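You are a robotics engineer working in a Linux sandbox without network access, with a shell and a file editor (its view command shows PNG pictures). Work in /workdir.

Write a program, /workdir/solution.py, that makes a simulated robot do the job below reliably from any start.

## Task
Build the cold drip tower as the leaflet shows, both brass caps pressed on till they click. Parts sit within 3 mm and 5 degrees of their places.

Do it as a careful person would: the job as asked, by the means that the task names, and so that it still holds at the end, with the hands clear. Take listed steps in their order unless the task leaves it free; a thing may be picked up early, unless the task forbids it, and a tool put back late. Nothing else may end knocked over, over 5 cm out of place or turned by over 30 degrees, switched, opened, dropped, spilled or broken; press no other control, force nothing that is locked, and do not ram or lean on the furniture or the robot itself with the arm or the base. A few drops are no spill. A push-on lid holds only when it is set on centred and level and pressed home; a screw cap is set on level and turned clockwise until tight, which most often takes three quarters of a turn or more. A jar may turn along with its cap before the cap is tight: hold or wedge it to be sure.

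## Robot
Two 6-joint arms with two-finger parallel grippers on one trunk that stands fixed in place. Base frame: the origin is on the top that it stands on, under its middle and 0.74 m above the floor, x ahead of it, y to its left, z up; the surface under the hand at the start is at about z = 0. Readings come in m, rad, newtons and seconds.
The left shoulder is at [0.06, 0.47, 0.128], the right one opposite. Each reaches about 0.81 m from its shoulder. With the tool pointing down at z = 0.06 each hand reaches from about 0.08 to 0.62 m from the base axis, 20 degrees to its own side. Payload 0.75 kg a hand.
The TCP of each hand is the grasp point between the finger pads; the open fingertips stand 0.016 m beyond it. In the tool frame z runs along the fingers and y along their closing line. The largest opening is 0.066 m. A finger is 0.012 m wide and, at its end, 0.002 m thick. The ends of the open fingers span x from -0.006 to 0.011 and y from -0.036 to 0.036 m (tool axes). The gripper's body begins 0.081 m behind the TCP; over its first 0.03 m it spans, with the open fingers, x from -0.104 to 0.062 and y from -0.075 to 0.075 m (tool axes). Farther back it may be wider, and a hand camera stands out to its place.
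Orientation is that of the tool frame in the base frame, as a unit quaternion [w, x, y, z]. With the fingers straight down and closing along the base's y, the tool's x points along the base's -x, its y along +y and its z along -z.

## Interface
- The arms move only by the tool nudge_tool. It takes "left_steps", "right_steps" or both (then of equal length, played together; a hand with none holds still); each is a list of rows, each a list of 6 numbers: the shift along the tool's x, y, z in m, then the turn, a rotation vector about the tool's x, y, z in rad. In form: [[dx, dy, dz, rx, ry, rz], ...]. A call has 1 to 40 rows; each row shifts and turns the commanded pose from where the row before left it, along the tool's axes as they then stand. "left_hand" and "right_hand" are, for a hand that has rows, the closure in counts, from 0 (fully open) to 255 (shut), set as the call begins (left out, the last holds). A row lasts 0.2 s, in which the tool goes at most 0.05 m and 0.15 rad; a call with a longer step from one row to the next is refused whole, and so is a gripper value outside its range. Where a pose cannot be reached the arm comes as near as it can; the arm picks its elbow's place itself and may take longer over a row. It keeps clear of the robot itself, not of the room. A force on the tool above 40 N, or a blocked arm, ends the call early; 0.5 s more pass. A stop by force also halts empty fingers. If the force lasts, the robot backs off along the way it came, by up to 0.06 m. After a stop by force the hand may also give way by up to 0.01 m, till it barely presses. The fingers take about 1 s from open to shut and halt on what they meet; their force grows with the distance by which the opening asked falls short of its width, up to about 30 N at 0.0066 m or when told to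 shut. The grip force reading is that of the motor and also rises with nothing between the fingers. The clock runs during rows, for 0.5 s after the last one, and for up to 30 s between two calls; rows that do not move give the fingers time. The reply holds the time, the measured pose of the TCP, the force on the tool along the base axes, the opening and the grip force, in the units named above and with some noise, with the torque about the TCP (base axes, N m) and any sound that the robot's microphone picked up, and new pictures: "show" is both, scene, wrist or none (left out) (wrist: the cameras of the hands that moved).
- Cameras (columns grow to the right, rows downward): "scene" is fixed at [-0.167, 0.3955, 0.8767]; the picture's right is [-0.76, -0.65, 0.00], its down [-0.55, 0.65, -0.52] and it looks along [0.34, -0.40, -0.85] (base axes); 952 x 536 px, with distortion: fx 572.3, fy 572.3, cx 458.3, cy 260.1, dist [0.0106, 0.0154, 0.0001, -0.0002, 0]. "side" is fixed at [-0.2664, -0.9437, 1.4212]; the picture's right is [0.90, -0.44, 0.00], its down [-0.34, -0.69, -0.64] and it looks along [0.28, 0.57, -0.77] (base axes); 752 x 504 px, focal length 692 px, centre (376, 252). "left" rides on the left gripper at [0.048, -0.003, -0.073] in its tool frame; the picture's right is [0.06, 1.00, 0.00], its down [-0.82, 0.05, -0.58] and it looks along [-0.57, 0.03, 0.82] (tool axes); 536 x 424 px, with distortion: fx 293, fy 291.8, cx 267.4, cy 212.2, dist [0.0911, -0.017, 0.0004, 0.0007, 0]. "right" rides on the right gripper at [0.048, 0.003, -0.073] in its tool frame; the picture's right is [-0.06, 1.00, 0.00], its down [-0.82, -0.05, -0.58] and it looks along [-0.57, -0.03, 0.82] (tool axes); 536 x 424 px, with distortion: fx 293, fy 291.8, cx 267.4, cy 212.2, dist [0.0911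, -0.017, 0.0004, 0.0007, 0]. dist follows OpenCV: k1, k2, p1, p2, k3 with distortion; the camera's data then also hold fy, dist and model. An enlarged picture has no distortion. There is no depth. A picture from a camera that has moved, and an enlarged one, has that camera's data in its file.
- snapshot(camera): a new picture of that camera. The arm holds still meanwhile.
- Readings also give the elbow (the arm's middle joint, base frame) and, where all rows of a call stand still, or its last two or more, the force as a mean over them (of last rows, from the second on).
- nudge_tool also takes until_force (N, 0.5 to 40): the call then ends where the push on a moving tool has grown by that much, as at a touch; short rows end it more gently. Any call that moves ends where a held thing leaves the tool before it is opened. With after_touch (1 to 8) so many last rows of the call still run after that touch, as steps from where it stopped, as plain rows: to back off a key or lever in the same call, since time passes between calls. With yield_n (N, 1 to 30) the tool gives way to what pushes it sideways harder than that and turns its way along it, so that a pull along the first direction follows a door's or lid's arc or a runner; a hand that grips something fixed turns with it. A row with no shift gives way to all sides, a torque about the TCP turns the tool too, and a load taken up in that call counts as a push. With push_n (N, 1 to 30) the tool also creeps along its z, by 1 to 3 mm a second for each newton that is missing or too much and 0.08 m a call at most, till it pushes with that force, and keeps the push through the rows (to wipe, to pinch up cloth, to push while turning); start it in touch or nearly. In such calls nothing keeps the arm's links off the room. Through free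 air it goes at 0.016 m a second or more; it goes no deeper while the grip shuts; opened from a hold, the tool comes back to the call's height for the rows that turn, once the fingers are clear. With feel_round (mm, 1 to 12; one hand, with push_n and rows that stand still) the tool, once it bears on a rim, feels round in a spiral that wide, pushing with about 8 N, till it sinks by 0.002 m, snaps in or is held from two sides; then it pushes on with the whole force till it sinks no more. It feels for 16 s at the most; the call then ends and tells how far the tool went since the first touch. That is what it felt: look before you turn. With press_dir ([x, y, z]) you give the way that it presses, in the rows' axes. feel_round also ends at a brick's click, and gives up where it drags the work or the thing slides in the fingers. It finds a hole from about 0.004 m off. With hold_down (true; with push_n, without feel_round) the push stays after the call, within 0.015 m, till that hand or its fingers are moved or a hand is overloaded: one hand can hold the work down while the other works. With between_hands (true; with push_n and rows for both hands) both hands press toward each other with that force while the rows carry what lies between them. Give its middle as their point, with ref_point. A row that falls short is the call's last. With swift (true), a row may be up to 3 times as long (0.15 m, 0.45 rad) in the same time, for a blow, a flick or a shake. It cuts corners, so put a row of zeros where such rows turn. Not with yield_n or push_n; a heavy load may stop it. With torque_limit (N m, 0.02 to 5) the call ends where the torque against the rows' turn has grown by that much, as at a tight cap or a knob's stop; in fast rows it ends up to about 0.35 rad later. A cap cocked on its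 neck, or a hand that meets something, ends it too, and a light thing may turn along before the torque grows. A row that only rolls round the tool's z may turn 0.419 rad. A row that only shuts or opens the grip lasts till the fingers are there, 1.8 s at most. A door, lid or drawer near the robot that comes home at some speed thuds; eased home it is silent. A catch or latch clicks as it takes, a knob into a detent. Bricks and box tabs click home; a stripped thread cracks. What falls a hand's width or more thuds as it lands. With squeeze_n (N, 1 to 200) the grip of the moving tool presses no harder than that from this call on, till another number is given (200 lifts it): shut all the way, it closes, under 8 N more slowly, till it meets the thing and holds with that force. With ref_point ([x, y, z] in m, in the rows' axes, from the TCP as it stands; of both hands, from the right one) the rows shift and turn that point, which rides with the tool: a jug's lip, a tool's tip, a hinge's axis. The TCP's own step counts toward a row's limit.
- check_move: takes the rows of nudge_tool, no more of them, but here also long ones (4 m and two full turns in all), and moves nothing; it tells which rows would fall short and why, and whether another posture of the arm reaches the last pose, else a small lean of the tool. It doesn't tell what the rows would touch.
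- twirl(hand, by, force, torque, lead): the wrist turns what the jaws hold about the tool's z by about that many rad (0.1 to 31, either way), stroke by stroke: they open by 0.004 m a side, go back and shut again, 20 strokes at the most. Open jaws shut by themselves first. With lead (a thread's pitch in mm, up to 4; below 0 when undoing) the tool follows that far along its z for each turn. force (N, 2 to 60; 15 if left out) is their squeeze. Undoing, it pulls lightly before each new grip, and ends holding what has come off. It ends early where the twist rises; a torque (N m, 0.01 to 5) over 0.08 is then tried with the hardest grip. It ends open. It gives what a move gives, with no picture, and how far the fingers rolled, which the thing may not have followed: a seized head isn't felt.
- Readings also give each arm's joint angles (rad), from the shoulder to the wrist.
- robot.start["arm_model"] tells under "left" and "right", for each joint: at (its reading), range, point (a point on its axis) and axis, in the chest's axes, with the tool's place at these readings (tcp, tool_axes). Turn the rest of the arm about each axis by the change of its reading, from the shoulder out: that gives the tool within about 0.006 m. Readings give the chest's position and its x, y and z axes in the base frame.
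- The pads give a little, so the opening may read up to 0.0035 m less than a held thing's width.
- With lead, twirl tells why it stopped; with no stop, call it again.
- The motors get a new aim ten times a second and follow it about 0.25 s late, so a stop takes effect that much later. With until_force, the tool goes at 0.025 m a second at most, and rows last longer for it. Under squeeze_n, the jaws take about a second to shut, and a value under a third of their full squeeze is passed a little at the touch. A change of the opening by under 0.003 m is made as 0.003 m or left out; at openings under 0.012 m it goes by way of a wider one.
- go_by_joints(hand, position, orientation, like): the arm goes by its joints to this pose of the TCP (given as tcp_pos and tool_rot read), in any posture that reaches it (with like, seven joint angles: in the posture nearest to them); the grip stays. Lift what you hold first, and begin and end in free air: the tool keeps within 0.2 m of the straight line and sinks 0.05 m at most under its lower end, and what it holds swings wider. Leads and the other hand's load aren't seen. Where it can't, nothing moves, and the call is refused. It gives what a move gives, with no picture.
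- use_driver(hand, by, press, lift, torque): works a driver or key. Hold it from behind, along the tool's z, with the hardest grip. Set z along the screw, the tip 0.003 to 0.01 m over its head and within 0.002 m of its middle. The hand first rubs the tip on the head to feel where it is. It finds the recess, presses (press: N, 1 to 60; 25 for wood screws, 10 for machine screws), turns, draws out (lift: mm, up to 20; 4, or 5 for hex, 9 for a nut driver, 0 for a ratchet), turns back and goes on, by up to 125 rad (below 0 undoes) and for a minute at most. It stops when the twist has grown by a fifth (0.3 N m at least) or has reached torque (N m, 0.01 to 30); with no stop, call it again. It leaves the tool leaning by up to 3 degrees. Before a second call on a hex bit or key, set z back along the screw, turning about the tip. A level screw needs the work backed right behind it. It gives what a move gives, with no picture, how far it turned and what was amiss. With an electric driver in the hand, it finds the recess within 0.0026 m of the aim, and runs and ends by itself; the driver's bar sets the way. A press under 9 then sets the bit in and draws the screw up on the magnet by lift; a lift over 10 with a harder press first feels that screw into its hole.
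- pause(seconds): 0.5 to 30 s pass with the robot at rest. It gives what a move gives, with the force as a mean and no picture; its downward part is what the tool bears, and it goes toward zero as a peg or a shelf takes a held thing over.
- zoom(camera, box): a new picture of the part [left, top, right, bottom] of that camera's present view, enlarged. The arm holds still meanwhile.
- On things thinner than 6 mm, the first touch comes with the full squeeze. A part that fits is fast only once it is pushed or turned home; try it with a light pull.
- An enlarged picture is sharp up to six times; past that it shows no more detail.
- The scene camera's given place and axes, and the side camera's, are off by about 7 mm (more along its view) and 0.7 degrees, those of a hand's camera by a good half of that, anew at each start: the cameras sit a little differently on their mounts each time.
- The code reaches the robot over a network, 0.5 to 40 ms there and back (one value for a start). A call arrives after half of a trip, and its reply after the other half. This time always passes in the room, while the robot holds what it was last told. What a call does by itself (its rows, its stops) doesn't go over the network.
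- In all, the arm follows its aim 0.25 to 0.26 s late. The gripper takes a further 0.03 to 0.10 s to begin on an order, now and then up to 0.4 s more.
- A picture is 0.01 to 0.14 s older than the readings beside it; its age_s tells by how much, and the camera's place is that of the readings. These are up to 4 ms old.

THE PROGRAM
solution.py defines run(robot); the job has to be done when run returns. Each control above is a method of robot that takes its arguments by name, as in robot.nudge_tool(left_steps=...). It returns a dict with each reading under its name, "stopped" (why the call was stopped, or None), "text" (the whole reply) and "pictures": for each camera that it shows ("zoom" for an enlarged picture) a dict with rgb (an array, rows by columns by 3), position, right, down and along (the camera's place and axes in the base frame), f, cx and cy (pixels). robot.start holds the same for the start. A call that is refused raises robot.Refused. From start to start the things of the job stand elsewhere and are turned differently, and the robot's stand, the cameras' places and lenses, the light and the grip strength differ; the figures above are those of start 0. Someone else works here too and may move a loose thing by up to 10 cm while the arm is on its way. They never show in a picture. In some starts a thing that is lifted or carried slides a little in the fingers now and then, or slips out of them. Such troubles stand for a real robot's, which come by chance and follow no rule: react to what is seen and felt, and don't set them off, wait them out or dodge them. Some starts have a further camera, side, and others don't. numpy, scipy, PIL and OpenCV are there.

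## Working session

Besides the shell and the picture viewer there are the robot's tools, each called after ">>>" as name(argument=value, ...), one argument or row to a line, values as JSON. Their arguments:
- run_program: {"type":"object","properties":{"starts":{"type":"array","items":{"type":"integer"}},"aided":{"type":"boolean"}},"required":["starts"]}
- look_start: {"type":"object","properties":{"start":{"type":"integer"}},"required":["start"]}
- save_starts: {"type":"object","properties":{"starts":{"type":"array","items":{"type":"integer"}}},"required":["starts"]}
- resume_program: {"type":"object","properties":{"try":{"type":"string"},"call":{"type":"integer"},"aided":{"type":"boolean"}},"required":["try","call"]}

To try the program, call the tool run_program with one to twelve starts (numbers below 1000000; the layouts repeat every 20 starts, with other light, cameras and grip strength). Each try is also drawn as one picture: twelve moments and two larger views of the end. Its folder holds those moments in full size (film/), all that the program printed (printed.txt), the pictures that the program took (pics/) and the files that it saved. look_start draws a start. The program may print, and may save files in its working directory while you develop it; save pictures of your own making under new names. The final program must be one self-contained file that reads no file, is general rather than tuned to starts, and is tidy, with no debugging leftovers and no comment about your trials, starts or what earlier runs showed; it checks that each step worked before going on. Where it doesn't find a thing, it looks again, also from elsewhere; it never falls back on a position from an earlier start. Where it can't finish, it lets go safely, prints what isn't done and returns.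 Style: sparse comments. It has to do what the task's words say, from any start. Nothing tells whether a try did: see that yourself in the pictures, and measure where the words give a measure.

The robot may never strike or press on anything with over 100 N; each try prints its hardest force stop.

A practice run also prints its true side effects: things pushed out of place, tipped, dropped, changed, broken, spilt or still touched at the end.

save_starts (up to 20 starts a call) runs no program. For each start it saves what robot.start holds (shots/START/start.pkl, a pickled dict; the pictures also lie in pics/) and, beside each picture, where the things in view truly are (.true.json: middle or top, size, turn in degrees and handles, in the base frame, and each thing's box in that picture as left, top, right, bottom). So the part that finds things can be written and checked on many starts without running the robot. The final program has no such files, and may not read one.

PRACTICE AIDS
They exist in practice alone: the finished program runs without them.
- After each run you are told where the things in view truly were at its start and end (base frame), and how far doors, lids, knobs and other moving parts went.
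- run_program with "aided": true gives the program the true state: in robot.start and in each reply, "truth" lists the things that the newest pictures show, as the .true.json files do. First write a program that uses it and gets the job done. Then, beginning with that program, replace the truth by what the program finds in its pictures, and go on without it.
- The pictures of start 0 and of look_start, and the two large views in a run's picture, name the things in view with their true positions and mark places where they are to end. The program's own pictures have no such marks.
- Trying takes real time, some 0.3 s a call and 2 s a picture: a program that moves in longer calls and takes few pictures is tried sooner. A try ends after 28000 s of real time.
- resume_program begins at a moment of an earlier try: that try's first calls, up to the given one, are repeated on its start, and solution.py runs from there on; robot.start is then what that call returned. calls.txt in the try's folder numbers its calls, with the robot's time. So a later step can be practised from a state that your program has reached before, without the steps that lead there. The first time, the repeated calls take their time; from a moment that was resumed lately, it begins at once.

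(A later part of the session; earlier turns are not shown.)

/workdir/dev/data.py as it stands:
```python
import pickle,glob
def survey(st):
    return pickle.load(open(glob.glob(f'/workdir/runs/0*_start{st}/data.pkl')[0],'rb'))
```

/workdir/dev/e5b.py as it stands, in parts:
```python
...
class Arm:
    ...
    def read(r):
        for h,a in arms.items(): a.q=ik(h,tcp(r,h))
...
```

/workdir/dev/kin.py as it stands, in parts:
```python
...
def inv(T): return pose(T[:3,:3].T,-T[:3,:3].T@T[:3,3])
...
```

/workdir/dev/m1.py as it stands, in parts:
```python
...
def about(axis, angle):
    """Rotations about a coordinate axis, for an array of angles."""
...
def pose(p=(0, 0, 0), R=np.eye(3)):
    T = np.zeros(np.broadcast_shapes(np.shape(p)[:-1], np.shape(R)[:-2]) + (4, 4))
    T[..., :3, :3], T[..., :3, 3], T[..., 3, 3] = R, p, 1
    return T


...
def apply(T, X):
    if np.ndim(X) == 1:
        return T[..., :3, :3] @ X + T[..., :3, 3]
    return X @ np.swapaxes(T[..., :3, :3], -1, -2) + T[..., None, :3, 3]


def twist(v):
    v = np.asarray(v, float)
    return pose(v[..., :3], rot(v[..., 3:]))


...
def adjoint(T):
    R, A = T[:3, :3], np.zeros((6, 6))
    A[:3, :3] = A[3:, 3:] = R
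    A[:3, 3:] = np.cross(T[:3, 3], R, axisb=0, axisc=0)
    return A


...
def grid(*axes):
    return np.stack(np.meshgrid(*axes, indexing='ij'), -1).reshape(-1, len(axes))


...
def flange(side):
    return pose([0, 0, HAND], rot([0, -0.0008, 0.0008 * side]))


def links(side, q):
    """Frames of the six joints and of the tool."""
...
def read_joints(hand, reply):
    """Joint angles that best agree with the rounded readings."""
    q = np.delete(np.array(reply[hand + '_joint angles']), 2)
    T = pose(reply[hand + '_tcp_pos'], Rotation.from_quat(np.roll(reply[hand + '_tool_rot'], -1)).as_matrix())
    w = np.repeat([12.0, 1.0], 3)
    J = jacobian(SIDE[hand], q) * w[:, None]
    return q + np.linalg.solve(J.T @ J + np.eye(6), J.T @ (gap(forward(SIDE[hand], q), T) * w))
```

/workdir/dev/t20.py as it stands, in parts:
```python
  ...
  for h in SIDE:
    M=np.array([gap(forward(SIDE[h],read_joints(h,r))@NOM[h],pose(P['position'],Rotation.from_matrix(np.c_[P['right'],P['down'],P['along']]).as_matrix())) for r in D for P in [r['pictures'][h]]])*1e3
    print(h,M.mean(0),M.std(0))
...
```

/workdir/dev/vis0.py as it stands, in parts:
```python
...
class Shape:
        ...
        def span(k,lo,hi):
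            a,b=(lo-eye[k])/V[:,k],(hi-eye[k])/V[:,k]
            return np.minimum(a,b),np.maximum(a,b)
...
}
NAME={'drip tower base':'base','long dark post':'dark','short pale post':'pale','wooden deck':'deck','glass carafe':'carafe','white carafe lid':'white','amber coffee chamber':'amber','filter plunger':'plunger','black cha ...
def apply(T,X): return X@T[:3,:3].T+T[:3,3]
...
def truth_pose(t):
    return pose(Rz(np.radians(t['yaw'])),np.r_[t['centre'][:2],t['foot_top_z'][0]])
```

```bash
cd /workdir/dev; cat > m2.py <<'E'


# Shapes, given in mm from the middle of the underside

class Shape:
    """Turned and boxy solids with the edges that a camera sees of them."""

    def __init__(self, clear=False):
        self.clear = clear
        self.rings, self.walls, self.lines, self.rods, self.slabs = [], [], [], [], []
        self.radius = self.height = 0

    def turned(self, profile, x=0, bore=0, floor=0):
        profile, x, bore, floor = np.array(profile) * MM, x * MM, bore * MM, floor * MM
        self.rings += [(x, r, z) for r, z in profile]
        for (r0, z0), (r1, z1) in zip(profile, profile[1:]):
            if z1 > z0:
                self.rods.append((x, min(r0, r1), z0, z1, 1))
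            if z1 > z0 + 3 * MM:
                self.walls.append((x, r0, z0, r1, z1))
        top = profile[-1, 1]
        if bore:
            self.rings += [(x, bore, floor), (x, bore, top)]
            self.rods.append((x, bore, floor, top, -1))
        self.radius, self.height = max(self.radius, abs(x) + profile[:, 0].max()), max(self.height, top)
        return self

    def slab(self, hx, hy, z0, z1, holes=()):
        hx, hy, z0, z1 = np.array([hx, hy, z0, z1]) * MM
        self.slabs.append((np.array([-hx, -hy, z0]), np.array([hx, hy, z1])))
        corners = [(hx, hy), (-hx, hy), (-hx, -hy), (hx, -hy)]
        for a, b in zip(corners, corners[1:] + corners[:1]):
            edges = [(a + (z0,), b + (z0,)), (a + (z1,), b + (z1,)), (a + (z0,), a + (z1,))]
            self.lines += [e for e in edges if e not in self.lines]
        for x, r in np.array(holes).reshape(-1, 2) * MM:
            self.rings += [(x, r, z0), (x, r, z1)]
            self.rods.append((x, r, z0, z1, -1))
        self.radius, self.height = max(self.radius, np.hypot(hx, hy)), max(self.height, z1)
        return self

    @property
    def middle(self):
        return UP * self.height / 2

    @property
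    def bulk(self):
        return np.hypot(self.radius, self.height / 2)

    def outline(self, eye, step):
        """Points on the edges as seen from eye, their directions and the number of their edge."""
        segments = list(self.lines)
        for x, r0, z0, r1, z1 in self.walls:
            d, r = np.hypot(eye[0] - x, eye[1]), r0 + (r1 - r0) * (eye[2] - z0) / (z1 - z0)
            if abs(r) < 0.97 * d:
                for a in np.arctan2(eye[1], eye[0] - x) + np.array([1, -1]) * np.arccos(r / d):
                    c, s = np.cos(a), np.sin(a)
                    segments.append(((x + r0 * c, r0 * s, z0), (x + r1 * c, r1 * s, z1)))
        rings, segments = np.reshape(self.rings, (-1, 3)), np.reshape(segments, (-1, 2, 3))
        spans = segments[:, 1] - segments[:, 0]
        counts = np.r_[np.maximum(2 * np.pi * rings[:, 1] // step, 6), norm(spans, axis=1) // step + 1].astype(int)
        edge = np.repeat(np.arange(len(counts)), counts)
        t = (np.arange(len(edge)) - (np.cumsum(counts) - counts)[edge] + 0.5) / counts[edge]
        curved = edge < len(rings)
        (x, r, z), a, k = rings[edge[curved]].T, 2 * np.pi * t[curved], edge[~curved] - len(rings)
        points = np.r_[np.c_[x + r * np.cos(a), r * np.sin(a), z], segments[k, 0] + t[~curved, None] * spans[k]]
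        return points, np.r_[np.c_[-np.sin(a), np.cos(a), 0 * a], spans[k] / norm(spans[k], axis=1)[:, None]], edge

    def hides(self, eye, X):
        ray = np.where(abs(X - eye) < 1e-9, 1e-9, X - eye)
        inside, skin = np.zeros(len(X)), 0.15 * MM
        for low, high in self.slabs:
            a, b = (low + skin - eye) / ray, (high - skin - eye) / ray
            inside += np.maximum(0, np.maximum(a, b).min(1).clip(0, 1) - np.minimum(a, b).max(1).clip(0, 1))
        if self.rods:
            x, r, z0, z1, sign = np.array(self.rods).T[..., None]
            flat = ray[:, 0] ** 2 + ray[:, 1] ** 2
            mid = -(ray[:, 0] * (eye[0] - x) + ray[:, 1] * eye[1]) / flat
            half = np.sqrt(np.maximum(0, mid ** 2 - ((eye[0] - x) ** 2 + eye[1] ** 2 - (r - sign * skin) ** 2) / flat))
            a, b = (z0 + sign * skin - eye[2]) / ray[:, 2], (z1 - sign * skin - eye[2]) / ray[:, 2]
            enter, leave = np.maximum(np.minimum(a, b), mid - half), np.minimum(np.maximum(a, b), mid + half)
            inside += (sign * np.maximum(0, leave.clip(0, 1) - enter.clip(0, 1))).sum(0)
        return inside * norm(ray, axis=1) > 0.4 * MM

    def distance(self, X):
        """Distance of points from the solid, with its holes filled."""
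        d = np.full(X.shape[:-1], 1.0)
        for low, high in self.slabs:
            out = np.maximum(low - X, X - high)
            d = np.minimum(d, norm(np.maximum(out, 0), axis=-1) + np.minimum(out.max(-1), 0))
        for x, r, z0, z1, sign in self.rods:
            if sign > 0:
                a, b = np.hypot(X[..., 0] - x, X[..., 1]) - r, np.maximum(z0 - X[..., 2], X[..., 2] - z1)
                d = np.minimum(d, np.hypot(np.maximum(a, 0), np.maximum(b, 0)) + np.minimum(np.maximum(a, b), 0))
        return d


def pin(z, length):
    return [(4, z), (4, z + length - 1.8), (2.2, z + length)]


def lid(radius, plug, hole):
    return Shape().turned([(plug, 0), (plug, 6), (radius, 6), (radius, 12.5), (radius - 1.5, 14)], bore=hole)


SHAPES = {
    'base': Shape().slab(100, 50, 0, 12).slab(100, 50, 12, 18, [(0, 28.75)])
                   .turned(pin(18, 15), 72).turned(pin(18, 15), -72),
    'deck': Shape().slab(88, 28, 0, 10, [(0, 18.7), (72, 4.6), (-72, 4.6)]),
    'dark post': Shape().turned([(11, 0), (11, 84)] + pin(84, 23)),
    'pale post': Shape().turned([(11, 0), (11, 70)] + pin(70, 23)),
    'white lid': lid(23, 18, 7),
    'black lid': lid(24, 20.5, 5.5),
    'blue lid': lid(29, 25, 8),
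    'cap': Shape().turned([(10, 0), (10, 16), (5, 22)]),
    'plunger': Shape().turned([(20.5, 0), (20.5, 3)] + pin(3, 51)),
    'needle': Shape().turned([(3.5, 0), (3.5, 8), (12, 8), (12, 12), (3, 12), (3, 68), (6.5, 68), (6.5, 80.2), (4.7, 82)]),
    'carafe': Shape(True).turned([(28, 0), (28, 42), (22, 53), (22, 60)]),
    'chamber': Shape(True).turned([(18, 0), (18, 10), (24, 10), (24, 54)]),
    'glass': Shape(True).turned([(18, 0), (18, 10), (21, 10), (29, 22), (29, 60)]),
    'board': Shape().slab(134, 125, 0, 10),
}
OPEN = 66 * MM
BODY = grid([-104, 62], [-75, 75], [-160, -81]) * MM


def finger(opening, sign, back):
    """Corners of a finger's cross sections, at these distances behind its tip."""
    back = np.array(back)[:, None, None]
    corners = np.array([[8.5, 1.9, 16], [8.5, 0, 16], [-1.4, 0, 16], [-1.4, 1.9, 16]]) * MM + [0, opening / 2, 0]
    flare = np.array([[0.2, 0.44, -1], [0.2, 0.1, -1], [-0.37, 0.1, -1], [-0.37, 0.44, -1]])
    return (corners + back * flare) * [1, sign, 1]


def finger_edges(opening):
    shape = Shape()
    for sign in (1, -1):
        tip, near, far = finger(opening, sign, [0, 2 * MM, 48 * MM])
        shape.lines += [(near[0], far[0]), (near[2], far[2]), (tip[1], tip[2])]
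    shape.radius = 0.1
    return shape


def mount(side):
    axes = np.c_[[-0.06 * side, 1, 0.001], [-0.817, -0.049 * side, -0.575], [-0.574, -0.035 * side, 0.818]]
    return pose([0.048, 0.003 * side, -0.073], Rotation.from_matrix(axes).as_matrix())


# Pictures

OPPONENT = np.array([[0.33, 0.34, 0.33], [1.5, -1.5, 0], [0.5, 0.5, -1]], np.float32)
DIRECTIONS = 8


class View:
    """A hand camera's picture, with the stance of both arms when it was taken."""

    def __init__(self, hand, picture, stance):
        self.hand, self.stance = hand, stance
        self.f, self.centre = picture['f'], np.array([picture['cx'], picture['cy']])
        self.rgb = np.ascontiguousarray(picture['rgb'])
        self.size = np.array(self.rgb.shape[1::-1])
        whole = np.ones(self.rgb.shape[:2], np.uint8)
        if 'dist' in picture:
            K, square = [np.array([[self.f, 0, picture['cx']], [0, fy, picture['cy']], [0, 0, 1]])
                         for fy in (picture['fy'], self.f)]
            maps = cv2.initUndistortRectifyMap(K, np.array(picture['dist'], float), None, square,
                                               tuple(self.size), cv2.CV_32FC1)
            self.rgb, whole = cv2.remap(self.rgb, *maps, cv2.INTER_CUBIC), cv2.remap(whole, *maps, cv2.INTER_NEAREST)
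        self.whole = cv2.erode(whole, np.ones((9, 9), np.uint8), borderType=cv2.BORDER_CONSTANT, borderValue=0) > 0
        self.free = self.whole
        image = cv2.GaussianBlur(self.rgb.astype(np.float32), (0, 0), 0.8) @ OPPONENT.T
        self.slope = (4 * np.dstack([cv2.Sobel(image, -1, 1, 0), cv2.Sobel(image, -1, 0, 1)])).astype(np.int16)
        self.light = (cv2.GaussianBlur(image[..., 0], (0, 0), 3) / 1.2 + 20).astype(np.uint8)
        self.evidence = None

    def project(self, X):
        return X[..., :2] / np.maximum(X[..., 2:], 5 * MM) * self.f + self.centre

    def index(self, u, step=1):
        i = (u + 0.5).astype(np.int32)
        return i[..., 1].clip(0, self.size[1] - 1) // step, i[..., 0].clip(0, self.size[0] - 1) // step

    def blank(self, solids):
        """Leaves out what these convex solids cover; their corners are in camera axes."""
        covered = np.zeros(self.whole.shape, np.uint8)
        for corners in solids:
            corners = corners[corners[:, 2] > 8 * MM]
            if len(corners) > 2:
                cv2.fillConvexPoly(covered, cv2.convexHull(self.project(corners).round().astype(np.int32)), 1)
        self.free = self.whole & (cv2.dilate(covered, np.ones((9, 9), np.uint8)) == 0)
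        self.evidence = None

    def peaks(self, u, n, reach):
        """Offsets and strengths of the three clearest edges across each outline point."""
        s, t = np.arange(-reach - 0.5, reach + 0.6, 0.5), n[:, ::-1] * [1, -1]
        line = u[:, None] + s[:, None] * n[:, None]
        g = sum(cv2.remap(self.slope, (line + k * t[:, None]).astype(np.float32), None, cv2.INTER_LINEAR) / 96
                for k in (-1.5, 0, 1.5))
        across, along = [norm(g[..., :3] * d[:, None, :1] + g[..., 3:] * d[:, None, 1:], axis=-1) for d in (n, t)]
        a, b, c = across[:, :-2], across[:, 1:-1], across[:, 2:]
        peak = (b > a) & (b >= c)
        offset = s[1:-1] + peak * 0.25 * (a - c) / np.minimum(a - 2 * b + c, -1e-6)
        strength = peak * np.maximum(b - 1.5 * along[:, 1:-1], 0) / self.light[self.index(u)][:, None]
        best = np.argsort(-strength, axis=1)[:, :3]
        return np.take_along_axis(offset, best, 1), np.take_along_axis(strength, best, 1)

    def edge_maps(self):
        """How much an edge of each direction stands out near each pixel: roughly and closely."""
        if self.evidence is None:
            g = self.slope.astype(np.float32)
            xx, xy, yy = [cv2.GaussianBlur((a * b).sum(-1), (0, 0), 0.8) / (32.0 * self.light) ** 2
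                          for a, b in ((g[..., :3], g[..., :3]), (g[..., :3], g[..., 3:]), (g[..., 3:], g[..., 3:]))]
            rough, close, half = [], [], tuple((self.size + 1) // 2)
            for angle in np.arange(DIRECTIONS) * 2 * np.pi / DIRECTIONS:
                lean = (xx - yy) / 2 * np.float32(np.cos(angle)) + xy * np.float32(np.sin(angle))
                e = np.maximum(np.sqrt(abs((xx + yy) / 2 + lean)) - np.sqrt(abs((xx + yy) / 2 - lean)), 0)
                e = self.whole * e / (e + 0.03)
                small = cv2.resize(e, half, interpolation=cv2.INTER_AREA)
                wide = cv2.GaussianBlur(cv2.dilate(small, np.ones((3, 3), np.uint8)), (0, 0), 1.2)
                rough.append(wide - cv2.blur(wide, (15, 15)))
                close.append(e - cv2.resize(cv2.blur(small, (9, 9)), tuple(self.size)))
            self.evidence = [(127 * np.array(m)).astype(np.int8) for m in (rough, close)]
        return self.evidence


class Sight:
    """The outline of a thing as one view should show it."""

    def __init__(self, view, camera, thing, scene, spacing=5):
        self.view, self.thing, self.camera, self.pose = view, thing, camera, scene[thing]
        shape, seen = thing.shape, inv(camera) @ self.pose
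        eye, middle = inv(seen)[:3, 3], apply(seen, shape.middle)
        self.range = norm(middle)
        X, D, edge = shape.outline(eye, spacing * max(self.range, 0.06) / view.f)
        Xc = apply(seen, X)
        pixel = view.index(view.project(Xc))
        keep = view.free[pixel]
        if thing.parent == view.hand:
            between = abs(apply(thing.origin, X)[:, 1]) < view.stance[view.hand].opening / 2 + MM
            keep |= view.whole[pixel] & (between | (thing.kind == 'fingers'))
        keep &= Xc[:, 2] > 0.02
        for other, T in scene.items():
            if keep.any() and not other.shape.clear and other.kind != 'fingers':
                c = apply(inv(camera) @ T, other.shape.middle)
                t = np.clip(c @ middle / self.range ** 2, 0, 1)
                if norm(c - t * middle) < other.shape.bulk + shape.bulk:
                    back = inv(T)
                    keep[keep] = ~other.shape.hides(apply(back, camera[:3, 3]), apply(back @ self.pose, X[keep]))
        self.X, self.edge, Xc = X[keep], edge[keep], Xc[keep]
        self.u = view.project(Xc)
        t = view.project(Xc + 1e-4 * D[keep] @ seen[:3, :3].T) - self.u
        self.n = t[:, ::-1] * [-1, 1] / (norm(t, axis=1, keepdims=True) + 1e-12)
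        g = np.c_[self.n, -(self.n * Xc[:, :2]).sum(1) / Xc[:, 2]] / Xc[:, 2:] * view.f @ seen[:3, :3]
        self.J = np.c_[g, np.cross(self.X, g)]
        self.support = 0

    def measure(self, reach):
        self.offsets, strength = self.view.peaks(self.u, self.n, reach)
        self.weights = strength ** 2 / (strength ** 2 + 0.025 ** 2)

    def pull(self, moved, blur):
        """Normal equations for the thing's twist. Each edge may be off as a whole."""
        error = self.offsets - (self.J @ moved)[:, None]
        p = self.weights * np.exp(-0.5 * (error / blur) ** 2)
        self.support = p.max(1).mean()
        p = p / (p.sum(1, keepdims=True) + 0.15) / (0.3 + 0.5 * blur ** 2)
        A = np.c_[self.J, (p * error).sum(1) / (p.sum(1) + 1e-9)]
        weighted, edges = A * p.sum(1)[:, None], self.edge == np.unique(self.edge)[:, None]
        sums, bias = edges @ weighted, 0.25 ** 2 + (0.15 * MM * self.view.f / self.range) ** 2
        N = A.T @ weighted - sums.T @ (sums / (edges @ p.sum(1) + 1 / bias)[:, None])
        return N[:6, :6], N[:6, 6]

    def rate(self, moves, level, count):
        """Mean edge evidence along the outline, for each of these moves in the base frame."""
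        k = np.linspace(0, len(self.X) - 1, min(count, len(self.X))).astype(int)
        direction = np.round(np.arctan2(*self.n[k].T[::-1]) * DIRECTIONS / np.pi).astype(int) % DIRECTIONS
        M = (inv(self.camera) @ moves @ self.pose).astype(np.float32)
        rows, columns = self.view.index(self.view.project(apply(M, self.X[k].astype(np.float32))), 2 - level)
        return self.view.edge_maps()[level][direction, rows, columns].mean(1) / 127


def search(sights, frame, cov, rng, tries=400, rounds=4):
    """The twist of a frame, drawn from cov, that lays the outlines on the pictures' edges."""
    weights = np.sqrt([len(s.X) for s in sights])
    count, root = int(np.clip(300 / len(sights), 30, 120)), np.linalg.cholesky(cov + 1e-14 * np.eye(6))
    z = rng.normal(size=(2 * tries, 6)) * rng.uniform(0.3, 1.3, (2 * tries, 1))
    z[0] = 0
    for k in range(rounds):
        moves = frame @ twist(z @ root.T) @ inv(frame)
        rating = weights @ [s.rate(moves, int(k >= rounds / 2), count) for s in sights] / weights.sum()
        order = np.argsort(0.002 * (z ** 2).sum(1) - rating)
        best, top = z[order[0]], z[order[:max(24 >> k, 4)]]
        z = top[np.arange(tries) % len(top)]
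        steps = rng.normal(size=z.shape) * rng.uniform(0.05, 0.5, (tries, 1)) * 0.6 ** k
        z[len(top):] += steps[len(top):]
    return root @ best, rating[order[0]]


# What is known of the arms and the things, as one Gaussian

class Thing:
    """Its pose is a small twist away from origin, on its parent: a thing, a hand's name or None."""

    def __init__(self, kind, shape=None):
        self.kind, self.shape = kind, shape or SHAPES[kind]
        self.parent, self.origin = None, np.eye(4)


class Stance:
    def __init__(self, q, opening, key):
        self.q, self.opening, self.key = q, opening, key


def spread(shift, turn):
    return np.diag(np.r_[np.broadcast_to(shift, 3) * MM, np.radians(np.broadcast_to(turn, 3))] ** 2)


LOCAL = spread(0.4, 0.07)


class Belief:
    def __init__(self):
        self.span, self.things = {}, []
        self.x, self.prior, self.P = np.zeros(0), np.zeros(0), np.zeros((0, 0))
        self.rng = np.random.default_rng(0)
        for hand in SIDE:
            sd = np.tile(np.repeat([0.7 * MM, 0.0012], 3), (6, 1))
            sd[0] = np.repeat([4 * MM, 0.007], 3)
            sd[range(6), np.add(AXES, 3)] = [0.01, 0.01, 0.01, 0.04, 0.04, 0.04]
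            self.put((hand, 'links'), np.diag(np.r_[sd.ravel(), 0.008, 0.008, 0.008] ** 2))
            self.put((hand, 'mount'), spread([3, 3, 5], 0.3))
            self.put(hand, LOCAL)

    def put(self, key, cov):
        """Adds a group of unknowns, or begins anew with it."""
        if key not in self.span:
            self.span[key] = np.arange(len(cov)) + len(self.x)
            self.x, self.prior, self.P = [np.pad(a, (0, len(cov))) for a in (self.x, self.prior, self.P)]
        i = self.span[key]
        self.x[i] = self.prior[i] = self.P[i] = self.P[:, i] = 0
        self.P[np.ix_(i, i)] = cov

    def drop(self, key):
        keep = np.ones(len(self.x), bool)
        keep[self.span.pop(key)] = False
        self.x, self.prior, self.P = self.x[keep], self.prior[keep], self.P[np.ix_(keep, keep)]
        self.span = {k: np.cumsum(keep)[i] - 1 for k, i in self.span.items()}

    def loosen(self, key, cov, keep=1.0):
        i = self.span[key]
        self.x[i] *= keep
        self.prior[i] *= keep
        self.P[i] *= keep
        self.P[:, i] *= keep
        self.P[np.ix_(i, i)] += cov

    def set(self, thing, origin, cov, parent=None):
        thing.origin, thing.parent = origin, parent
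        self.put(thing, cov)
        if thing not in self.things:
            self.things.append(thing)

    def forget(self, thing):
        self.things.remove(thing)
        self.drop(thing)

    def corrected(self, key, T, W):
        T, W = T @ twist(self.x[self.span[key]]), W.copy()
        W[:, self.span[key]] = adjoint(T)
        return T, W

    def tool(self, hand, q, key=None):
        """True pose of the tool, and how it moves with each unknown."""
        side, i = SIDE[hand], self.span[hand, 'links']
        ideal, errors = links(side, q), twist(self.x[i[:36]].reshape(6, 6))
        T, W = np.eye(4), np.zeros((6, len(self.x)))
        for j, axis in enumerate(AXES):
            step = inv(ideal[j - 1]) @ ideal[j] if j else ideal[0]
            T = T @ pose(step[:3, 3]) @ errors[j]
            W[:, i[6 * j:6 * j + 6]] = adjoint(T)
            if j in (2, 3, 4):
                lever = ideal[5][:3, 2] if j > 2 else ideal[2][:3, 2]
                load = ideal[j][:3, axis] @ np.cross(UP, lever)
                W[:, i[34 + j]] = adjoint(T)[:, 3 + axis] * load
                T = T @ pose(R=about(axis, self.x[i[34 + j]] * load))
            T = T @ pose(R=step[:3, :3])
        return self.corrected(key or hand, T @ flange(side), W)

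    def frames(self, view):
        """Poses of the view's camera and of all things at its time, each with its derivatives."""
        found = {hand: self.tool(hand, s.q, s.key) for hand, s in view.stance.items()}
        found[None] = np.eye(4), np.zeros((6, len(self.x)))
        for thing in sorted(self.things, key=lambda t: isinstance(t.parent, Thing)):
            T, W = found[thing.parent]
            found[thing] = self.corrected(thing, T @ thing.origin, W)
        T, W = found[view.hand]
        return self.corrected((view.hand, 'mount'), T @ mount(SIDE[view.hand]), W), found

    def where(self, thing):
        """Pose of a thing in the base frame, or in the tool's if it is held."""
        T = thing.origin @ twist(self.x[self.span[thing]])
        return self.where(thing.parent) @ T if isinstance(thing.parent, Thing) else T

    def cover(self, view):
        (camera, _), found = self.frames(view)
        solids = []
        for hand, stance in view.stance.items():
            parts = [finger(stance.opening, s, np.linspace(0, 0.1, 11)).reshape(-1, 3) for s in (1, -1)]
            parts += [BODY] * (hand != view.hand)
            solids += [apply(inv(camera) @ found[hand][0], part) for part in parts]
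        view.blank(solids)

    def sights(self, views, things, spacing=5, least=12):
        result = []
        for view in views:
            (camera, W), found = self.frames(view)
            scene = {thing: found[thing][0] for thing in self.things}
            for thing in things:
                c = apply(inv(camera) @ scene[thing], thing.shape.middle)
                margin = view.size / 2 + view.f * thing.shape.bulk / max(c[2] - thing.shape.bulk, 0.01)
                if norm(c) < 0.65 and (abs(view.project(c) - view.size / 2) < margin).all():
                    sight = Sight(view, camera, thing, scene, spacing)
                    sight.A = adjoint(inv(sight.pose)) @ (found[thing][1] - W)
                    result += [sight] * (len(sight.X) >= least)
        return result

    def shake(self, sights, P, A=None, frame=None, **effort):
        """Moves the estimate to where a rough search finds the outlines."""
        if not sights:
            return 0
        if A is None:
            A, frame = sights[0].A, sights[0].pose
        cov = A @ P @ A.T + spread(0.02, 0.01)
        move, rating = search(sights, frame, cov, self.rng, **effort)
        self.x = self.x + P @ A.T @ np.linalg.solve(cov, move)
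        return rating

    def fit(self, views, things, stages=((5, 2.2), (3, 1.2), (2, 0.8))):
        """Fits everything to the edges in these views; returns the covariance and the sights."""
        P, sights = self.P, []
        for reach, blur in stages:
            sights, start = self.sights(views, things), self.x
            for sight in sights:
                sight.measure(reach)
            for _ in range(3 * bool(sights)):
                pulls = [s.pull(s.A @ (self.x - start), blur) for s in sights]
                trust = np.clip([(s.support - 0.15) / 0.15 for s in sights], 0, 1)
                A = np.vstack([s.A for s in sights])
                H = A.T @ np.vstack([w * N @ s.A for w, s, (N, _) in zip(trust, sights, pulls)])
                g = A.T @ np.concatenate([w * b for w, (_, b) in zip(trust, pulls)])
                P = np.linalg.solve(np.eye(len(g)) + self.P @ H, self.P)
                self.x = self.prior + P @ (g + H @ (self.x - self.prior))
        return (P + P.T) / 2, sights

    def accept(self, P):
        self.prior, self.P = self.x.copy(), P
E
cat > dbg.py <<'E'
NAME={'drip tower base':'base','long dark post':'dark post','short pale post':'pale post','wooden deck':'deck','glass carafe':'carafe','white carafe lid':'white lid','amber coffee chamber':'chamber','filter plunger':'plunger','black chamber lid':'black lid','blue water glass':'glass','drip needle':'needle','blue lid':'blue lid','brass cap':'cap'}
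np.set_printoptions(linewidth=200,suppress=True,precision=2)
def truth_pose(t): return pose(np.r_[t['centre'][:2],t['foot_top_z'][0]],about(2,np.radians(t['yaw'])))
def draw(B,view,scale=1.5,things=None):
    im=cv2.resize(np.ascontiguousarray(view.rgb[:,:,::-1]),None,fx=scale,fy=scale,interpolation=cv2.INTER_CUBIC)
    im=(255*(im/255.)**0.75).astype(np.uint8)
    for s in B.sights([view],things or B.things,least=1):
        for p in (s.u+.5)*scale-.5: cv2.circle(im,(int(round(p[0]*8)),int(round(p[1]*8))),5,(0,255,0),-1,cv2.LINE_AA,3)
    return im
def mosaic(ims,n,name='a'):
    ims=[cv2.resize(i,ims[0].shape[1::-1]) if i.shape!=ims[0].shape else i for i in ims]; ims=ims+[ims[0]*0]*(-len(ims)%n)
    cv2.imwrite(f'/workdir/v/{name}.png',np.vstack([np.hstack(ims[k:k+n]) for k in range(0,len(ims),n)]))
def survey_views(B,D):
    views=[]
    for k,r in enumerate(D):
        stance={h:Stance(read_joints(h,r),r[h+'_width'],(h,k)) for h in SIDE}
        for h in SIDE: B.put((h,k),LOCAL); views.append(View(h,r['pictures'][h],stance))
    return views
E
cat > lib.py <<'E'
import os,glob
os.environ['OMP_NUM_THREADS']='1';os.environ['OPENBLAS_NUM_THREADS']='1'
import pickle,time,sys
_src=''.join(open(f).read() for f in sorted(glob.glob('/workdir/dev/m[0-9].py')))+open('/workdir/dev/dbg.py').read()
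open('/workdir/dev/_all.py','w').write(_src) if not os.path.exists('/workdir/dev/_all.py') or open('/workdir/dev/_all.py').read()!=_src else None
from _all import *
import data
cv2.setNumThreads(1)
E
cat > t22.py <<'E'
from lib import *
def fingers(B,views,h):
    own=[v for v in views if v.hand==h]; v0=own[0]
    rgb=np.sort([v.rgb for v in own],axis=0)[-3]
    v=View(h,dict(rgb=rgb,f=v0.f,cx=v0.centre[0],cy=v0.centre[1]),v0.stance); v.whole=v.free=v0.whole
    F=Thing('fingers',finger_edges(v.stance[h].opening)); B.set(F,np.eye(4),spread(0.05,0.05),h)
    r=B.shake(B.sights([v],[F]),B.P,tries=1500,rounds=6)
    P,S=B.fit([v],[F]); B.accept(P); im=draw(B,v,0.75,[F]); B.forget(F)
    for v in own: B.cover(v)
    return r,S[0].support,im
if __name__=='__main__':
  ims=[]
  for st in range(20,40):
    s,D=data.survey(st); B=Belief(); t=time.time(); views=survey_views(B,D); t1=time.time()-t
    for h in SIDE:
        r,sup,im=fingers(B,views,h); ims.append(im); i=B.span[h,'mount']
        print(st,h,round(r,2),round(sup,2),B.x[i]*1e3,np.sqrt(np.diag(B.P)[i])*1e3 if st==20 else '',round(t1,1),round(time.time()-t,1))
  mosaic(ims[:12],4)
E
python3 t22.py
```

```text
20 left 0.48 0.96 [0.88 3.   8.54 3.98 1.15 2.45] [0.31 0.22 0.29 2.36 3.18 1.71] 0.6 1.3
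20 right 0.46 0.93 [-3.6   0.43  0.83 -1.63 -3.87  2.87] [0.37 0.22 0.32 2.4  3.5  1.78] 0.6 2.3
21 left 0.5 0.97 [1.72 0.81 1.05 0.14 0.59 2.92]  0.9 1.2
21 right 0.49 0.95 [ 1.15 -1.01  0.62  3.92  1.4   1.67]  0.9 1.7
22 left 0.52 0.96 [-2.02  0.88 -0.09 -1.04  2.11  3.78]  0.9 1.7
22 right 0.51 0.95 [ 1.67 -1.6   0.82  3.33 -2.5  -2.53]  0.9 2.2
23 left 0.51 0.96 [-1.18  1.35  0.16 -1.44  4.07  8.04]  0.5 1.0
23 right 0.49 0.96 [ 1.52  1.14  3.85  5.33  1.15 -2.84]  0.5 1.4
24 left 0.51 0.95 [-4.58  1.91  1.33  1.53  1.62  5.48]  1.1 1.6
24 right 0.49 0.95 [-0.4   0.15  2.99 -1.21 -0.37  2.42]  1.1 2.0
25 left 0.48 0.95 [ 1.91 -1.84  6.57  0.5   6.12  4.77]  0.5 1.0
25 right 0.48 0.92 [ 1.23  0.24  2.13  4.27 -5.59 -0.94]  0.5 1.9
26 left 0.5 0.96 [-2.72 -3.45  3.25  1.25  0.81  3.33]  1.0 1.5
26 right 0.52 0.97 [ 0.06  0.92 -5.21 -4.51  2.04  2.09]  1.0 2.0
27 left 0.48 0.93 [4.51 2.76 7.1  5.16 9.4  2.89]  0.7 1.5
27 right 0.51 0.96 [-0.14 -2.65 -1.2  -3.08 -0.84  0.53]  0.7 1.9
28 left 0.49 0.95 [ 0.15 -0.7   2.47 -2.09  2.7   4.06]  0.7 1.5
28 right 0.48 0.95 [ 0.19 -2.43  3.8   5.6   4.79  0.44]  0.7 2.3
29 left 0.5 0.95 [-1.36 -3.17 -4.84 -0.37  3.82  2.7 ]  0.7 1.1
29 right 0.5 0.94 [ 1.58  1.17  2.02 -5.89 -2.8  -0.85]  0.7 1.6
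30 left 0.49 0.94 [-0.13 -2.29  2.11 -5.24  0.01 -0.83]  0.7 1.5
30 right 0.49 0.95 [-0.34 -4.05 -4.55  7.73  1.9   1.68]  0.7 2.0
31 left 0.51 0.95 [-1.01  0.17 -4.19  0.02  2.61  3.28]  0.6 1.3
31 right 0.5 0.96 [-4.93  3.36  2.98 -1.26 -5.31 -1.72]  0.6 2.1
32 left 0.5 0.95 [ 0.11 -3.16  0.73  5.28  4.81  3.19]  0.7 1.2
32 right 0.49 0.95 [ 0.1   3.64  1.75 -0.61 -3.49 -5.55]  0.7 1.6
33 left 0.49 0.94 [ 0.67 -2.73  2.37  5.96  7.16  7.19]  1.1 1.8
33 right 0.51 0.96 [ 3.26 -0.53 -2.04  6.52  3.78  6.8 ]  1.1 2.2
34 left 0.48 0.96 [-6.1   0.78  6.42  3.33 -6.08  0.11]  0.5 1.0
34 right 0.51 0.96 [-0.92  2.85 -0.99  2.35  2.11  3.82]  0.5 1.4
35 left 0.49 0.91 [-0.15  0.72  2.06 -2.44  6.56 -2.23]  0.9 1.4
35 right 0.47 0.94 [ 2.54 -2.9  -2.09  0.95  2.73  5.26]  0.9 1.7
36 left 0.47 0.92 [-5.24  2.04  9.21 -2.62  3.46  3.66]  1.4 2.0
36 right 0.49 0.96 [ 2.44  3.77  2.54 -0.3  -0.86 -4.05]  1.4 2.5
37 left 0.47 0.93 [-3.24  5.06  2.83  6.32  7.27  9.21]  0.6 1.1
37 right 0.49 0.94 [ 0.76  1.54 -3.48  5.92 -6.7  -7.53]  0.6 1.5
38 left 0.5 0.95 [-1.88  0.55  0.91 -2.24  0.13  3.24]  1.1 1.7
38 right 0.51 0.96 [ 0.65  2.54  3.35  5.06 -0.31 -2.19]  1.1 2.1
39 left 0.5 0.95 [ 0.73 -0.1  -1.45  2.05 -0.21 -4.21]  0.7 1.5
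39 right 0.49 0.95 [ 1.78  3.81 -0.05 -0.21  0.96 -0.75]  0.7 2.1
```

```bash
cd /workdir; ls; ls dev; cat dev/m1.py
```

```text
dev
pics
runs
shots
solution.py
start0
v
_all.py
data.py
dbg.py
e1.py
e2.py
e3.py
e4.py
e5.py
e5b.py
e6.py
kin.py
lib.py
m1.py
m2.py
plot.py
t1.py
t10.py
t11.py
t12.py
t13.py
t14.py
t15.py
t16.py
t17.py
t18.py
t19.py
t2.py
t20.py
t21.py
t22.py
t3.py
t4.py
t5.py
t6.py
t7.py
t8.py
t9.py
vis0.py
"""Builds the cold drip tower with two arms, guided by the hand cameras."""
import itertools

import cv2
import numpy as np
from scipy.spatial.transform import Rotation

MM = 1e-3
UP = np.array([0.0, 0.0, 1.0])
norm = np.linalg.norm


# Poses

def rot(v):
    return Rotation.from_rotvec(v).as_matrix()


def rotvec(R):
    return Rotation.from_matrix(R).as_rotvec()


def about(axis, angle):
    """Rotations about a coordinate axis, for an array of angles."""
    i, j = (axis + 1) % 3, (axis + 2) % 3
    R = np.zeros(np.shape(angle) + (3, 3))
    R[..., axis, axis] = 1
    R[..., i, i] = R[..., j, j] = np.cos(angle)
    R[..., j, i] = np.sin(angle)
    R[..., i, j] = -np.sin(angle)
    return R


def pose(p=(0, 0, 0), R=np.eye(3)):
    T = np.zeros(np.broadcast_shapes(np.shape(p)[:-1], np.shape(R)[:-2]) + (4, 4))
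    T[..., :3, :3], T[..., :3, 3], T[..., 3, 3] = R, p, 1
    return T


def inv(T):
    R = np.swapaxes(T[..., :3, :3], -1, -2)
    return pose(-(R @ T[..., :3, 3:])[..., 0], R)


def apply(T, X):
    if np.ndim(X) == 1:
        return T[..., :3, :3] @ X + T[..., :3, 3]
    return X @ np.swapaxes(T[..., :3, :3], -1, -2) + T[..., None, :3, 3]


def twist(v):
    v = np.asarray(v, float)
    return pose(v[..., :3], rot(v[..., 3:]))


def untwist(T):
    return np.concatenate([T[..., :3, 3], rotvec(T[..., :3, :3])], -1)


def adjoint(T):
    R, A = T[:3, :3], np.zeros((6, 6))
    A[:3, :3] = A[3:, 3:] = R
    A[:3, 3:] = np.cross(T[:3, 3], R, axisb=0, axisc=0)
    return A


def shifted(T, d):
    return pose(T[..., :3, 3] + d, T[..., :3, :3])


def grid(*axes):
    return np.stack(np.meshgrid(*axes, indexing='ij'), -1).reshape(-1, len(axes))


def pointing(p, heading, tilt):
    """Tool pose with the fingers down, leaning towards the heading by tilt."""
    return pose(p, about(2, heading) @ about(1, np.pi - np.asarray(tilt)))


# Arm kinematics; side is -1 for the left arm and 1 for the right

SIDE = {'left': -1, 'right': 1}
UPPER, FORE, HAND = np.array([0.0596, 0, 0.3]), 0.3, 0.1997
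AXES = (2, 1, 1, 2, 1, 2)


def shoulder(side):
    return np.array([0.06, -0.47 * side, 0.128])


def flange(side):
    return pose([0, 0, HAND], rot([0, -0.0008, 0.0008 * side]))


def links(side, q):
    """Frames of the six joints and of the tool."""
    offsets = (shoulder(side), (0, 0, 0), UPPER, (0, 0, FORE), (0, 0, 0), (0, 0, 0))
    T, frames = np.eye(4), []
    for j, (axis, offset) in enumerate(zip(AXES, offsets)):
        T = T @ pose(offset, about(axis, q[..., j] * (side if axis == 2 else 1)))
        frames.append(T)
    return frames + [T @ flange(side)]


def forward(side, q):
    return links(side, q)[-1]


def inverse(side, T):
    """Joint angles for tool poses; NaN where they are out of reach."""
    T = T @ inv(flange(side))
    w = T[..., :3, 3] - shoulder(side)
    heading, a = np.arctan2(w[..., 1], w[..., 0]), norm(UPPER)
    c = ((w * w).sum(-1) - a * a - FORE ** 2) / (2 * a * FORE)
    bend, crook = np.arccos(np.where(abs(c) <= 1, c, np.nan)), np.arctan2(UPPER[0], UPPER[2])
    lift = np.arctan2(norm(w[..., :2], axis=-1), w[..., 2]) - np.arctan2(FORE * np.sin(bend), a + FORE * c) - crook
    M = np.swapaxes(about(2, heading) @ about(1, lift + bend + crook), -1, -2) @ T[..., :3, :3]
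    return np.stack([side * heading, lift, bend + crook, side * np.arctan2(M[..., 1, 2], M[..., 0, 2]),
                     np.arccos(np.clip(M[..., 2, 2], -1, 1)), side * np.arctan2(M[..., 2, 1], -M[..., 2, 0])], -1)


def jacobian(side, q):
    """Shift and turn of the tool, in base axes, for each joint."""
    frames = links(side, q)
    axes = np.array([F[:3, a] * (side if a == 2 else 1) for F, a in zip(frames, AXES)])
    levers = frames[-1][:3, 3] - np.array([F[:3, 3] for F in frames[:6]])
    return np.vstack([np.cross(axes, levers).T, axes.T])


def gap(A, B):
    """Shift and turn from pose A to pose B, in base axes."""
    return np.r_[B[:3, 3] - A[:3, 3], rotvec(B[:3, :3] @ A[:3, :3].T)]


def read_joints(hand, reply):
    """Joint angles that best agree with the rounded readings."""
    q = np.delete(np.array(reply[hand + '_joint angles']), 2)
    T = pose(reply[hand + '_tcp_pos'], Rotation.from_quat(np.roll(reply[hand + '_tool_rot'], -1)).as_matrix())
    w = np.repeat([12.0, 1.0], 3)
    J = jacobian(SIDE[hand], q) * w[:, None]
    return q + np.linalg.solve(J.T @ J + np.eye(6), J.T @ (gap(forward(SIDE[hand], q), T) * w))
```

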